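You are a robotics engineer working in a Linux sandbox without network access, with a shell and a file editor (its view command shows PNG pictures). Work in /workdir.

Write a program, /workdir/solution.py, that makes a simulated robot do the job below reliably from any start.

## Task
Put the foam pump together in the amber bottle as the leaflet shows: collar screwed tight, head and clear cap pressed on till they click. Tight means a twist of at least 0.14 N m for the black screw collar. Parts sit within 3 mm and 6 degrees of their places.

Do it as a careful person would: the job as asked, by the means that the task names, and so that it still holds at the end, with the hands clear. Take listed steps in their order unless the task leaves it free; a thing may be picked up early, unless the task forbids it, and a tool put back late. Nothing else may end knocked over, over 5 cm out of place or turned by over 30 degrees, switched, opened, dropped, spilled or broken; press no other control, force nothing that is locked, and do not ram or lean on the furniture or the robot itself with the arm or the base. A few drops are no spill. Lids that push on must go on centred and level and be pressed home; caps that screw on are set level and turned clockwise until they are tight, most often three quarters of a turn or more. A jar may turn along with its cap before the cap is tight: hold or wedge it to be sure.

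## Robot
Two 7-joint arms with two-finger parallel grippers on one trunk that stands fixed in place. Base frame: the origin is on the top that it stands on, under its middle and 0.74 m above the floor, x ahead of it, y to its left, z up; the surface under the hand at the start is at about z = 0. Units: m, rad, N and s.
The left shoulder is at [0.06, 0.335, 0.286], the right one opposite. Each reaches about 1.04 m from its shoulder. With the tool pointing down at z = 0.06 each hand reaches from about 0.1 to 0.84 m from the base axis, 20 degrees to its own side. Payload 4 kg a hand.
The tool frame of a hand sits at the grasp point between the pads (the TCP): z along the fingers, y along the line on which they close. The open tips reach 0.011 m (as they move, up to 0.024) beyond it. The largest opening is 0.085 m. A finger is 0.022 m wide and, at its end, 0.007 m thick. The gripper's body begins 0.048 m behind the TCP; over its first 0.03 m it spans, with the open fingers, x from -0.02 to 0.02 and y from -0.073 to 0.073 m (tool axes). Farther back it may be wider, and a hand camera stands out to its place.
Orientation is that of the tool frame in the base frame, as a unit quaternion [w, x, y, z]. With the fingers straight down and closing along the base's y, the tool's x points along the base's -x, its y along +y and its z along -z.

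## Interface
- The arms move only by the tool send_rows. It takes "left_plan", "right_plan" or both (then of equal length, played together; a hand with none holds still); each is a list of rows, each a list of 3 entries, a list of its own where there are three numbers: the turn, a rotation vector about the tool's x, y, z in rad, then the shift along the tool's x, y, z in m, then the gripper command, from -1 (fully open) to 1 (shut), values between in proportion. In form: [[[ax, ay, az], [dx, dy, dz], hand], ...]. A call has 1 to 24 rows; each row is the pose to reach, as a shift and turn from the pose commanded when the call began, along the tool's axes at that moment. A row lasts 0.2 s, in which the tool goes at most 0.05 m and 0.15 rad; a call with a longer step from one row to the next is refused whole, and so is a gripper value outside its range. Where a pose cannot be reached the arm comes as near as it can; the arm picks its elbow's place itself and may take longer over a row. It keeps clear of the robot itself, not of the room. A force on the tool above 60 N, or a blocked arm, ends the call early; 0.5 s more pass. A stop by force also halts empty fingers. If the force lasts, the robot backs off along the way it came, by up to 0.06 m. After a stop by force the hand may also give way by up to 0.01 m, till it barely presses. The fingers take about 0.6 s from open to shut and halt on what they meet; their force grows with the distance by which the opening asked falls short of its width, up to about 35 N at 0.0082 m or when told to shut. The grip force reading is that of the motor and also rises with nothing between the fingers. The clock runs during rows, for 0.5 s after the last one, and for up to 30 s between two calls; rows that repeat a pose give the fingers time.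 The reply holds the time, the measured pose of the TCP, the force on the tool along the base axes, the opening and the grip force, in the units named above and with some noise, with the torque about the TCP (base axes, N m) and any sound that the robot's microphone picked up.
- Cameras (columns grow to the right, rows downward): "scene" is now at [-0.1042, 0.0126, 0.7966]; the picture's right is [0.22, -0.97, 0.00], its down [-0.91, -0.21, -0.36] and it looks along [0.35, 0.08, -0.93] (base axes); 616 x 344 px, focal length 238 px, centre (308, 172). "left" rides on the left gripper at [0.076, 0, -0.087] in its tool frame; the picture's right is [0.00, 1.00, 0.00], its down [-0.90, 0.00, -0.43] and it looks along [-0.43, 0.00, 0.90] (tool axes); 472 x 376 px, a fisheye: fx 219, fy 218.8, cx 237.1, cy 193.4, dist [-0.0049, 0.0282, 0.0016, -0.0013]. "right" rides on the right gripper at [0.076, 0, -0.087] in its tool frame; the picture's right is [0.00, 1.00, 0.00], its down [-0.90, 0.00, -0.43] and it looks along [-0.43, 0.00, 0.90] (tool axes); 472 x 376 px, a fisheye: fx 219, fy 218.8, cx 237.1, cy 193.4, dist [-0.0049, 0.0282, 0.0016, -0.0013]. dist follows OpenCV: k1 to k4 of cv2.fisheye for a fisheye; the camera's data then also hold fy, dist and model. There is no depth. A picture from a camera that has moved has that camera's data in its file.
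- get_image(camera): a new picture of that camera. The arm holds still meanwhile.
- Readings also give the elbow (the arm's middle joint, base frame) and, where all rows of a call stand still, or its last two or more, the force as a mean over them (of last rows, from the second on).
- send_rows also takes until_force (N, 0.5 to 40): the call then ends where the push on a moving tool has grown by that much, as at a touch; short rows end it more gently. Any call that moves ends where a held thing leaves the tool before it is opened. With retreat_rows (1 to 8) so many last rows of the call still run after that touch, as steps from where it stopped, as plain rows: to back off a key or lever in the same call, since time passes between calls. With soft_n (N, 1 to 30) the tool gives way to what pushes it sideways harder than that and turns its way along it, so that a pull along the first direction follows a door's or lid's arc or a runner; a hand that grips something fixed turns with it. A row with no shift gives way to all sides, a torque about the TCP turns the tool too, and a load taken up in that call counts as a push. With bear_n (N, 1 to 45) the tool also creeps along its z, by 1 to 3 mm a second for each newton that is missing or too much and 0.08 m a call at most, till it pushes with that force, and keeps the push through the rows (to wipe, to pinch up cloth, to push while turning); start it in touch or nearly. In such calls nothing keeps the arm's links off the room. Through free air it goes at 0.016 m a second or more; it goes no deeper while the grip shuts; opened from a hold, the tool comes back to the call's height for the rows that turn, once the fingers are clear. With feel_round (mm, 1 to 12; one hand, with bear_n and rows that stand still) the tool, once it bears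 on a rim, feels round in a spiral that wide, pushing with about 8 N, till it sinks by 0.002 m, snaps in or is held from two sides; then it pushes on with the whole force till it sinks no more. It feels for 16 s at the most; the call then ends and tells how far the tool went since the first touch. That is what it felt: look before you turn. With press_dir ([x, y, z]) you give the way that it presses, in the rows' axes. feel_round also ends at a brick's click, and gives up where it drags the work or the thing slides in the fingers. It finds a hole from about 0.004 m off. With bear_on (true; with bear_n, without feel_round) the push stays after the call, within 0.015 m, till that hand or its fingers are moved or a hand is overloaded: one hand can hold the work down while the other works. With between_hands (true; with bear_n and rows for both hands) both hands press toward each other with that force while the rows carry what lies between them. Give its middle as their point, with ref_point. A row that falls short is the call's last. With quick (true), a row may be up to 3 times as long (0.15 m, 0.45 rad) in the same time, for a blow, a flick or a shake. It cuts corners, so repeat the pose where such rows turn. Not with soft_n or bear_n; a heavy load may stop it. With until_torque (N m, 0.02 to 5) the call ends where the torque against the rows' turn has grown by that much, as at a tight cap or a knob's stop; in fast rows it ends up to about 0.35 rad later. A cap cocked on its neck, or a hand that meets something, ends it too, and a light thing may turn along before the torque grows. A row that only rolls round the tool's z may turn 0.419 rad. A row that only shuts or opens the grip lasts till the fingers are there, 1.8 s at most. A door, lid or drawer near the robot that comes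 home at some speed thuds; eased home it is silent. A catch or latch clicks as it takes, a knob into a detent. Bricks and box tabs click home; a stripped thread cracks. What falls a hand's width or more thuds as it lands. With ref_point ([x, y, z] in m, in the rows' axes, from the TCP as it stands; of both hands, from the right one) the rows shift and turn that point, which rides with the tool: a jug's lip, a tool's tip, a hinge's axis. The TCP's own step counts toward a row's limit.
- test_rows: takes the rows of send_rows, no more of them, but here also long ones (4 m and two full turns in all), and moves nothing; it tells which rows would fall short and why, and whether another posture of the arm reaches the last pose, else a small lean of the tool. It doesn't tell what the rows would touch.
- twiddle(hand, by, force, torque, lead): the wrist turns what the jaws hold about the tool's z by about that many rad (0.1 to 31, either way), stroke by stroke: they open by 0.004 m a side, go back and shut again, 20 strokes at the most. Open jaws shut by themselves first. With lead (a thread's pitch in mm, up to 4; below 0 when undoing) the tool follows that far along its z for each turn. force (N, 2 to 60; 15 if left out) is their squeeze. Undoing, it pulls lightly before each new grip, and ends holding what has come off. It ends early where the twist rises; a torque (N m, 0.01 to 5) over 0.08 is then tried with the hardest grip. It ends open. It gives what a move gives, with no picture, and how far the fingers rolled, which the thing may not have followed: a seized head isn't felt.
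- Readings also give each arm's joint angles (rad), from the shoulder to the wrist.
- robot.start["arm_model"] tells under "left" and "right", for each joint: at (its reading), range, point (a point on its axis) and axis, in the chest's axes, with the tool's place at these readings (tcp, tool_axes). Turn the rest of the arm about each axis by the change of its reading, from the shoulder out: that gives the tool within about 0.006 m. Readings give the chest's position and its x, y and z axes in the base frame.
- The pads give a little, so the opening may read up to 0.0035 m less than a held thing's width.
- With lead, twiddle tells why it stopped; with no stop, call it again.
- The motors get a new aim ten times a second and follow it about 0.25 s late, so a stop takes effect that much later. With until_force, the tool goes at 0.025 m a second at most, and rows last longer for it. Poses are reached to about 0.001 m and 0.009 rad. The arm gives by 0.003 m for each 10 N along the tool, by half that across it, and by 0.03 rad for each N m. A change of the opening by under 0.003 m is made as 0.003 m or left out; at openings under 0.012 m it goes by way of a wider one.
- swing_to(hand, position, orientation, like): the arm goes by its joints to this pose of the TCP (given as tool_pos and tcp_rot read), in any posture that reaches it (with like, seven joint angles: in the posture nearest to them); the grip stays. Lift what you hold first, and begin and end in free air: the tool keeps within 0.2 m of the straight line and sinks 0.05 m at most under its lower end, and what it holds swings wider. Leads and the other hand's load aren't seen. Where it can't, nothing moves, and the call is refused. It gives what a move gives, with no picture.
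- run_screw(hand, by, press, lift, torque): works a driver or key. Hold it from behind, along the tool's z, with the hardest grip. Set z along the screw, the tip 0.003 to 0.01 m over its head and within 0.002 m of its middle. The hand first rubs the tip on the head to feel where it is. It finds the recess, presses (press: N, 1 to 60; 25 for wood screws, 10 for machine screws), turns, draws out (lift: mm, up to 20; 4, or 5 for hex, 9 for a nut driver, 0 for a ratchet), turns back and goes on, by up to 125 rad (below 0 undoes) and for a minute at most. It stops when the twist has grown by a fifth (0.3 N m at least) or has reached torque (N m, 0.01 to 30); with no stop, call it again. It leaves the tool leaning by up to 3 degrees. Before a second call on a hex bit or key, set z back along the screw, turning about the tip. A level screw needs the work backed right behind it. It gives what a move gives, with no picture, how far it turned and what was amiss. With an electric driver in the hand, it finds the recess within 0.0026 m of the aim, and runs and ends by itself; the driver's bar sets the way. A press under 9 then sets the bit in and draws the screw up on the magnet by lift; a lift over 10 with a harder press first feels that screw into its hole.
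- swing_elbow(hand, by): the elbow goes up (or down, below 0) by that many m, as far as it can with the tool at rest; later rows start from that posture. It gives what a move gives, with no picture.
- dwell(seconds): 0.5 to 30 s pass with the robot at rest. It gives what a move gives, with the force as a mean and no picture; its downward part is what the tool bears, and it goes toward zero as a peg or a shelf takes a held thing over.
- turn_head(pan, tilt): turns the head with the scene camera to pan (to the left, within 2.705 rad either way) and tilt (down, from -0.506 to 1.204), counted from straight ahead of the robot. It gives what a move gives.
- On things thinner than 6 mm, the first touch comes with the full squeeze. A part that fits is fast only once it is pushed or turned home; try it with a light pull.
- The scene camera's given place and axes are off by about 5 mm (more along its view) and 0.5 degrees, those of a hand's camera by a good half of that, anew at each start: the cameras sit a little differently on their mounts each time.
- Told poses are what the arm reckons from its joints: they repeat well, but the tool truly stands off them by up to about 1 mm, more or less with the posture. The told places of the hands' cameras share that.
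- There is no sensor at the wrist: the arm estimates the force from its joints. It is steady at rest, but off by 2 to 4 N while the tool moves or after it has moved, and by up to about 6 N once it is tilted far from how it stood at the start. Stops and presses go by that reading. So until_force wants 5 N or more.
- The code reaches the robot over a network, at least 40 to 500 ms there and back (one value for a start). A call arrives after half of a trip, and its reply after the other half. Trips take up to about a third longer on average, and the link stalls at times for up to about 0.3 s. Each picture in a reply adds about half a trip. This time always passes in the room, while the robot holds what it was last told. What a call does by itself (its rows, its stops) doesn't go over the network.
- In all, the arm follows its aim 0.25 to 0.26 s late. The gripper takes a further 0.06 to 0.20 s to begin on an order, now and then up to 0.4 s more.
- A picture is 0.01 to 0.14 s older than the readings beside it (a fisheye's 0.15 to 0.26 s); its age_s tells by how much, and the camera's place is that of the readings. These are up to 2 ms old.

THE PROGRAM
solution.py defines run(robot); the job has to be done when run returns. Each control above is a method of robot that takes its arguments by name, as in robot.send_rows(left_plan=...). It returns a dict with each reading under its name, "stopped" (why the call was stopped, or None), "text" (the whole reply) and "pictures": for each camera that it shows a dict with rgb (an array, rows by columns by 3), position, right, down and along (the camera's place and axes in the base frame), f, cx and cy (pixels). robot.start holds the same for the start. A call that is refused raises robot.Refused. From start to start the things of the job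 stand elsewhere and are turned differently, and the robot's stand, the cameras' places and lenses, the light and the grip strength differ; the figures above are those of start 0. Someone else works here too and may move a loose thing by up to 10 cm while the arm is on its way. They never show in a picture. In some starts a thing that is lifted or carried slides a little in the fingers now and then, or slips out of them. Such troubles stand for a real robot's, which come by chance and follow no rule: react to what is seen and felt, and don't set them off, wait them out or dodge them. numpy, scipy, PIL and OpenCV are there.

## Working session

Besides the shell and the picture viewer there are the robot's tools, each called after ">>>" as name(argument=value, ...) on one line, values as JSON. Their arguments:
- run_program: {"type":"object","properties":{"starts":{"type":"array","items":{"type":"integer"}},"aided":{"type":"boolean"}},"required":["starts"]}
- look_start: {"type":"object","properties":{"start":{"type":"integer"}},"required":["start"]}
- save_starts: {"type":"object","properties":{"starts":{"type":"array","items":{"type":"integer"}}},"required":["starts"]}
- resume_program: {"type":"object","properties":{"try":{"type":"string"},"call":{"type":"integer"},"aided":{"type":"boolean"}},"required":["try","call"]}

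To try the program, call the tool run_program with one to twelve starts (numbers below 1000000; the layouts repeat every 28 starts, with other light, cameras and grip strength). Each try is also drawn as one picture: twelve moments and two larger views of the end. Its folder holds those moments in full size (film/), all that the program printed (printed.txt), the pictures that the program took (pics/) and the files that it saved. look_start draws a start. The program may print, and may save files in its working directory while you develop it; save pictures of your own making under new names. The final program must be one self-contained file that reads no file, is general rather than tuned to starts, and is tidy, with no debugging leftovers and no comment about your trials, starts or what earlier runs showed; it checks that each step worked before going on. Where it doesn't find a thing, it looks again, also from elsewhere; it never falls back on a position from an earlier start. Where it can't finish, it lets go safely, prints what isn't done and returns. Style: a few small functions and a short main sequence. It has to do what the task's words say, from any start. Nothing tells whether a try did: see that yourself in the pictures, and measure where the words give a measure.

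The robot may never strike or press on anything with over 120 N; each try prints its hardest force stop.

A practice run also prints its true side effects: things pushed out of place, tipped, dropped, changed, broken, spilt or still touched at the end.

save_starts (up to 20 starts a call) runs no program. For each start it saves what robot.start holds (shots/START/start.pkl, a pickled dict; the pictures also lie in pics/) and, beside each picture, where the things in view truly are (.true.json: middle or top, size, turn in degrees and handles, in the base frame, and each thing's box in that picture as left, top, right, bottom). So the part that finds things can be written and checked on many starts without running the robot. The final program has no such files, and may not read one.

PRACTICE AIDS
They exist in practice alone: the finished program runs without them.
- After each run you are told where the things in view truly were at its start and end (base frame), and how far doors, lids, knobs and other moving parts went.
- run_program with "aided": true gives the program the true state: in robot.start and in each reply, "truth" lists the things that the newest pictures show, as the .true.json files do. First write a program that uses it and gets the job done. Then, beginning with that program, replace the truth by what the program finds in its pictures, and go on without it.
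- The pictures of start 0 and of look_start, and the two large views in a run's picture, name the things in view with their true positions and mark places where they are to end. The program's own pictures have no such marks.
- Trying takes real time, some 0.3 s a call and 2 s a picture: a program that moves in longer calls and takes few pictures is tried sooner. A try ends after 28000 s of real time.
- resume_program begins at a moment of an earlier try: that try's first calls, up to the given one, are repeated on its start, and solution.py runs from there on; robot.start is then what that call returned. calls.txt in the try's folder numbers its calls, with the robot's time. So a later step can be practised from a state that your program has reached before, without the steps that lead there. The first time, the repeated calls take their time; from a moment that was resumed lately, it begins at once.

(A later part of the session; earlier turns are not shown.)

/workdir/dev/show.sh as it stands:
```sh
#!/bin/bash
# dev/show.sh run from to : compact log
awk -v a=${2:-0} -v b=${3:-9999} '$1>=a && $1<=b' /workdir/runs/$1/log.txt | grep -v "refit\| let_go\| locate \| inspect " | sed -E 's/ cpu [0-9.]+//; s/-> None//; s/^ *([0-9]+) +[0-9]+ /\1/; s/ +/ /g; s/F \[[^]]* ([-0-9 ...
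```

```bash
cd /workdir; grep "TROUBLE\|SLID\|STOP\|pick \|moved\|astray\|heard\|spot piston\| add " runs/075_start89/log.txt | sed -E 's/ cpu [0-9.]+//; s/ +/ /g' | cut -c1-170 | head -50
```

```text
 31 111 spot piston -> True q0.35/734 [-1.2 0.3 0.9] tilt 94/96
 31 111 add seal 
 37 161 pick seal left w10.0 g4.4 tilt -0 vert 0 h 17 op 5
 58 209 SLID seal [-0.3 0.5 -3.2] up in tool [-0.003 0. -1. ] tilt 16 w 0.0087 in send_rows
 64 214 TRUTH moved seal [0.165, -0.216, 0.118] -> [0.166, -0.217, 0.112] tilt 0
 72 243 add barrel 
 80 276 pick barrel right w28.5 g2.4 tilt -45 vert 45 h126 op 9
 99 326 add spring 
 104 341 pick spring left w10.0 g1.7 tilt -30 vert 30 h 56 op 9
 123 396 TRUTH moved spring [0.164, -0.216, 0.111] -> [0.166, -0.217, 0.092] tilt 0
 130 417 add piston 
 136 434 spot piston -> True q0.41/373 [-1.0 -0.2 0.7] tilt 95/96
 136 434 pick piston left w22.0 g1.2 tilt-105 vert 10 h 10 op 9
 160 506 spot piston -> True q0.43/271 [-1.1 -1.1 0.5] tilt 96/96
 172 544 spot piston -> True q0.31/115 [-0.2 -2.2 0.6] tilt 95/96
 182 570 spot piston -> False q0.00/0 [-47.0 -612.2 26.0] tilt 0/96
 192 632 spot piston -> False q0.00/0 [-47.4 -611.8 26.0] tilt 0/96
 195 669 swing astray left [-1.487 -0.578 -2.573 1.503 -0.061 1.243 1.709] [-1.975 -1.033 -2.796 0.7 -0.333 1.918 -1.9 ] got [-1.929 -1.042 -2.644 0.703 -0.438 1.936 -1.8
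 196 669 spot piston -> False q0.09/127 [-265.4 -351.7 17.0] tilt 0/96
 201 691 spot piston -> False q0.00/0 [-47.4 -611.7 26.0] tilt 0/96
 208 709 spot piston -> False q0.05/108 [285.2 -188.8 17.2] tilt 155/96
 218 742 spot piston -> False q-0.05/315 [62.7 -611.8 0.4] tilt 97/96
 228 776 spot piston -> False q0.00/0 [-47.8 -611.4 26.0] tilt 0/96
 235 804 spot piston -> False q-0.12/118 [-225.4 -419.1 0.3] tilt 96/96
 242 833 spot piston -> False q0.00/0 [-47.2 -612.0 26.0] tilt 0/96
 246 846 spot piston -> True q0.14/30 [-28.6 -561.0 4.7] tilt 84/96
 251 861 spot piston -> False q0.03/344 [-29.5 -567.3 1.0] tilt 95/96
 255 869 spot piston -> False q-0.12/124 [-51.7 -611.8 26.0] tilt 0/96
 259 884 spot piston -> False q-0.02/128 [94.6 -723.4 8.4] tilt 102/96
 259 884 TROUBLE the teal piston is nowhere to be seen
 269 916 add piston 
 281 976 spot piston -> True q0.40/280 [-0.3 -1.3 0.2] tilt 97/96
 287 996 spot piston -> True q0.32/192 [0.4 -2.5 0.6] tilt 96/96
 297 1029 spot piston -> True q0.13/6 [-23.0 25.2 1.7] tilt 91/96
 308 1117 swing astray left [-1.681 -0.593 -2.834 1.215 -0.747 0.291 2.149] [-1.327 -0.437 -1.402 2.028 1.004 -0.38 0.823] got [-1.518 -0.503 -2.143 1.621 -0.086 -0.045 1
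 308 1117 spot piston -> False q0.00/0 [-46.6 -610.7 26.0] tilt 0/96
 316 1154 spot piston -> False q-0.07/216 [-231.1 -324.0 0.3] tilt 97/96
 324 1174 spot piston -> False q0.04/133 [-283.8 23.2 7.3] tilt 114/96
 333 1200 spot piston -> False q-0.08/39 [-49.4 -606.0 26.0] tilt 0/96
 337 1210 spot piston -> False q0.04/172 [27.4 -630.6 6.2] tilt 90/96
 345 1228 spot piston -> False q0.06/68 [-333.7 -206.5 0.4] tilt 96/96
 355 1269 spot piston -> False q-0.11/142 [-50.3 -615.9 26.0] tilt 0/96
 365 1306 spot piston -> False q0.00/0 [286.3 -561.7 0.4] tilt 96/96
 369 1320 spot piston -> False q0.02/150 [50.7 -654.9 10.6] tilt 92/96
 373 1330 spot piston -> False q-0.03/49 [-50.1 -610.6 26.0] tilt 0/96
 377 1343 spot piston -> False q0.07/230 [118.5 -759.2 8.7] tilt 99/96
 377 1343 TROUBLE the teal piston is nowhere to be seen
 390 1398 add piston 
 401 1430 spot piston -> True q0.41/297 [-1.5 -0.6 1.1] tilt 94/96
 415 1464 spot piston -> True q0.27/74 [2.3 -3.0 0.2] tilt 97/96
```

```bash
cd /workdir && grep -n " add " runs/075_start91/log.txt; dev/show.sh 075_start91 135 300 170 | head -150
```

```text
15:  26   106 add seal 
40:  71   230 add barrel 
59:  98   302 add spring 
79: 129   395 add piston 
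98: 157   459 add collar 
161: 298   638 add collar 
217: 390   888 add gauze 
250: 437  1049 add gauze 
281: 538  1336 add gauze 
312: 648  1641 add gauze 
342: 756  1931 add gauze 
372: 868  2237 add gauze 
405: 975  2519 add gauze 
436:1084  2852 add gauze 
466:1195  3192 add gauze 
497:1300  3510 add gauze 
527:1401  3829 add gauze 
557:1502  4071 add gauze 
135 grip right [31.5] -> [31.2] gf 0.0 Fz -0.5
138 confirm piston -> q0.40/226 [-0.3 0.9 0.0] tilt 0/0
140 move right touch 6.0 True at [191.9 15.9 57.6] short [0.2 0.0 0.1] Fz 1.1 w [31.2]
141 grip right [10.5] -> [14.0] gf 18.1 Fz 0.9
142 put right 
145 watchers right -> 
147 check_hold right -> q0.21/367 [-0.4 0.4 -0.5] tilt 0/0
147 confirm bottle -> q0.21/1400 [-0.2 0.5 -0.5] tilt 0/0
149 move right touch 6.0 True at [192.1 110.0 156.0] short [-0.3 0.1 1.0] Fz 4.5 w [14.0]
151 grip right [31.5] -> [32.0] gf 0.1 Fz 1.7
157 confirm bottle -> q0.20/1643 [-0.6 1.6 -0.5] tilt 0/0
157 spot_fitted piston -> q0.36/257 [0.3 1.5 -0.0] tilt 3/0 true [0.193, 0.11, 0.134]
157add collar 
162 spot collar -> True q0.27/1045 [-0.4 1.2 -0.5] tilt 0/0
162 pick collar right w46.7 g0.1 tilt -0 vert 0 h 22 op 9
163 grip right [64.7] -> [64.8] gf 0.2 Fz 0.2
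165 confirm collar -> q0.31/679 [-0.0 0.5 -0.5] tilt 0/0
167 move right touch 6.0 True at [191.8 -54.3 42.4] short [-0.2 0.2 -0.1] Fz -0.4 w [64.8]
168 grip right [39.7] -> [46.0] gf 21.7 Fz -0.2
169 put right 
170 SLID collar [4.1 0.3 -3.2] up in tool [-0.365 0.259 -0.894] tilt 30 w 0.046 in swing_to
173 watchers right -> 
175 check_hold right -> q0.16/1151 [0.9 -0.9 -2.3] tilt 0/4
175 confirm bottle -> q0.21/1281 [0.1 0.8 -0.5] tilt 0/0
177 move right touch 6.0 False at [193.7 109.1 161.2] short [-0.5 0.3 22.8] Fz 1.9 w [46.0]
180 check_hold right -> q0.15/1151 [-0.1 -1.3 -2.7] tilt 0/4
180 confirm bottle -> q0.24/848 [-0.2 0.8 -0.5] tilt 0/0
182 move right touch 6.0 False at [194.4 108.3 155.9] short [-0.4 0.4 17.7] Fz 0. w [46.0]
185 move right touch 6.0 False at [195.6 108.2 156.2] short [-0.5 0.3 18.0] Fz -0.8 w [46.0]
188 move right touch 6.0 False at [195.6 109.1 156.3] short [0.2 0.1 18.1] Fz -1. w [46.0]
191 move right touch 6.0 False at [194.6 109.4 156.4] short [0.5 0.4 18.2] Fz -1.3 w [46.0]
194 move right touch 6.0 False at [193.7 108.1 156.2] short [0.2 0.2 18.0] Fz -0.8 w [46.0]
197 move right touch 6.0 False at [193.9 107.3 156.1] short [-0.2 0.5 17.9] Fz -0.8 w [46.0]
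200 move right touch 6.0 False at [195.5 107.1 156.0] short [0.1 0.3 17.8] Fz -0.3 w [46.0]
203 check_hold right -> q0.15/1161 [0.6 -1.2 -2.2] tilt 0/4
203 confirm bottle -> q0.23/963 [-0.6 0.6 -0.5] tilt 0/0
205 move right touch 6.0 False at [194.4 107.8 155.8] short [0.2 0.2 17.7] Fz -0.7 w [46.0]
208 move right touch 6.0 False at [195.4 108.0 156.1] short [-0.1 0.4 18.0] Fz 0. w [46.0]
211 move right touch 6.0 False at [195.3 108.8 155.9] short [0.5 0.1 17.8] Fz -0.5 w [46.0]
214 move right touch 6.0 False at [193.7 109.2 156.3] short [0.2 0.5 18.2] Fz -0.5 w [46.0]
217 move right touch 6.0 False at [192.8 107.9 156.0] short [-0.1 0.3 17.9] Fz -0.1 w [46.0]
220 move right touch 6.0 False at [193.8 106.8 155.9] short [0.3 0.3 17.8] Fz 0. w [46.0]
223 move right touch 6.0 False at [195.5 106.3 155.8] short [0.7 -0.2 17.7] Fz -1.2 w [46.0]
226 move right touch 6.0 False at [196.5 107.3 158.0] short [-0.3 -0.3 19.9] Fz -1.1 w [46.0]
229 move right touch 6.0 False at [196.6 109.1 151.9] short [0.2 0.2 13.8] Fz 0.8 w [46.0]
232 move right touch 6.0 False at [197.6 108.9 149.7] short [-0.1 -0.0 11.6] Fz 0.2 w [46.0]
235 move right touch 6.0 False at [199.0 108.8 151.8] short [-0.0 -0.1 13.7] Fz -0.3 w [46.0]
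238 move right touch 6.0 False at [197.7 109.9 152.1] short [-0.7 -0.1 14.0] Fz -0.1 w [46.0]
241 move right touch 6.0 False at [196.3 110.1 153.6] short [-0.8 0.1 15.5] Fz -1.3 w [46.0]
244 move right touch 6.0 False at [195.9 109.0 153.2] short [-0.5 0.1 15.1] Fz 0.2 w [46.0]
247 move right touch 6.0 False at [197.0 108.1 151.5] short [-0.1 0.3 13.4] Fz 1.1 w [46.0]
250 move right touch 6.0 False at [198.1 107.9 151.4] short [-0.3 0.1 13.3] Fz 0.9 w [46.0]
253 move right touch 6.0 False at [199.7 109.4 153.3] short [-0.6 0.5 15.2] Fz 0.3 w [46.0]
256 move right touch 6.0 False at [199.1 110.5 153.3] short [-0.9 0.3 15.2] Fz 1.2 w [46.0]
259 move right touch 6.0 False at [198.8 110.8 153.0] short [-0.2 -0.4 14.9] Fz 0.2 w [46.0]
262 move right touch 6.0 False at [197.9 111.1 151.9] short [0.2 -0.4 13.8] Fz 0.4 w [46.0]
265 move right touch 6.0 False at [196.3 111.3 154.1] short [-0.1 0.1 16.0] Fz -0.6 w [46.0]
268 move right touch 6.0 False at [195.5 110.3 153.8] short [0.0 0.1 15.7] Fz 0.5 w [46.0]
271 move right touch 6.0 False at [195.3 109.0 153.6] short [0.2 0.1 15.5] Fz 0.5 w [46.0]
274 move right touch 6.0 False at [195.2 107.8 153.7] short [-0.3 0.2 15.6] Fz 0.7 w [46.0]
277 move right touch 6.0 False at [195.7 107.3 153.4] short [-0.7 0.6 15.3] Fz 0.3 w [46.0]
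280 move right touch 6.0 False at [197.0 107.1 153.3] short [-0.7 0.8 15.2] Fz 0.2 w [46.0]
283 move right touch 6.0 False at [198.8 107.0 155.0] short [-0.2 0.3 16.9] Fz -0.2 w [46.0]
286 move right touch 6.0 False at [199.7 108.5 155.1] short [-0.3 0.9 17.0] Fz 0.1 w [46.0]
288 TRUTH moved piston [0.196, 0.109, 0.136] -> [0.134, 0.107, 0.018] tilt 89
288 TROUBLE it does not go in
288recover 
289 TRUTH moved piston [0.134, 0.107, 0.018] -> [0.134, 0.101, 0.01] tilt 96
298 spot bottle -> True q0.21/1661 [0.8 0.1 -0.5] tilt 0/0
298add collar 
298 put right 
```

```bash
cd /workdir; ls; wc -l src/*; cat dev/build.sh
```

```text
dev
pics
runs
shots
solution.py
src
start0
  147 src/a_geom.py
  246 src/b_arm.py
  112 src/c_parts.py
  295 src/d_vision.py
   84 src/e_plan.py
  282 src/f_bench.py
  277 src/g_watch.py
  321 src/h_task.py
 1764 total
#!/bin/bash
# usage: dev/build.sh [extra files appended]
cd /workdir && cat src/[a-z]_*.py "$@" > solution.py
```

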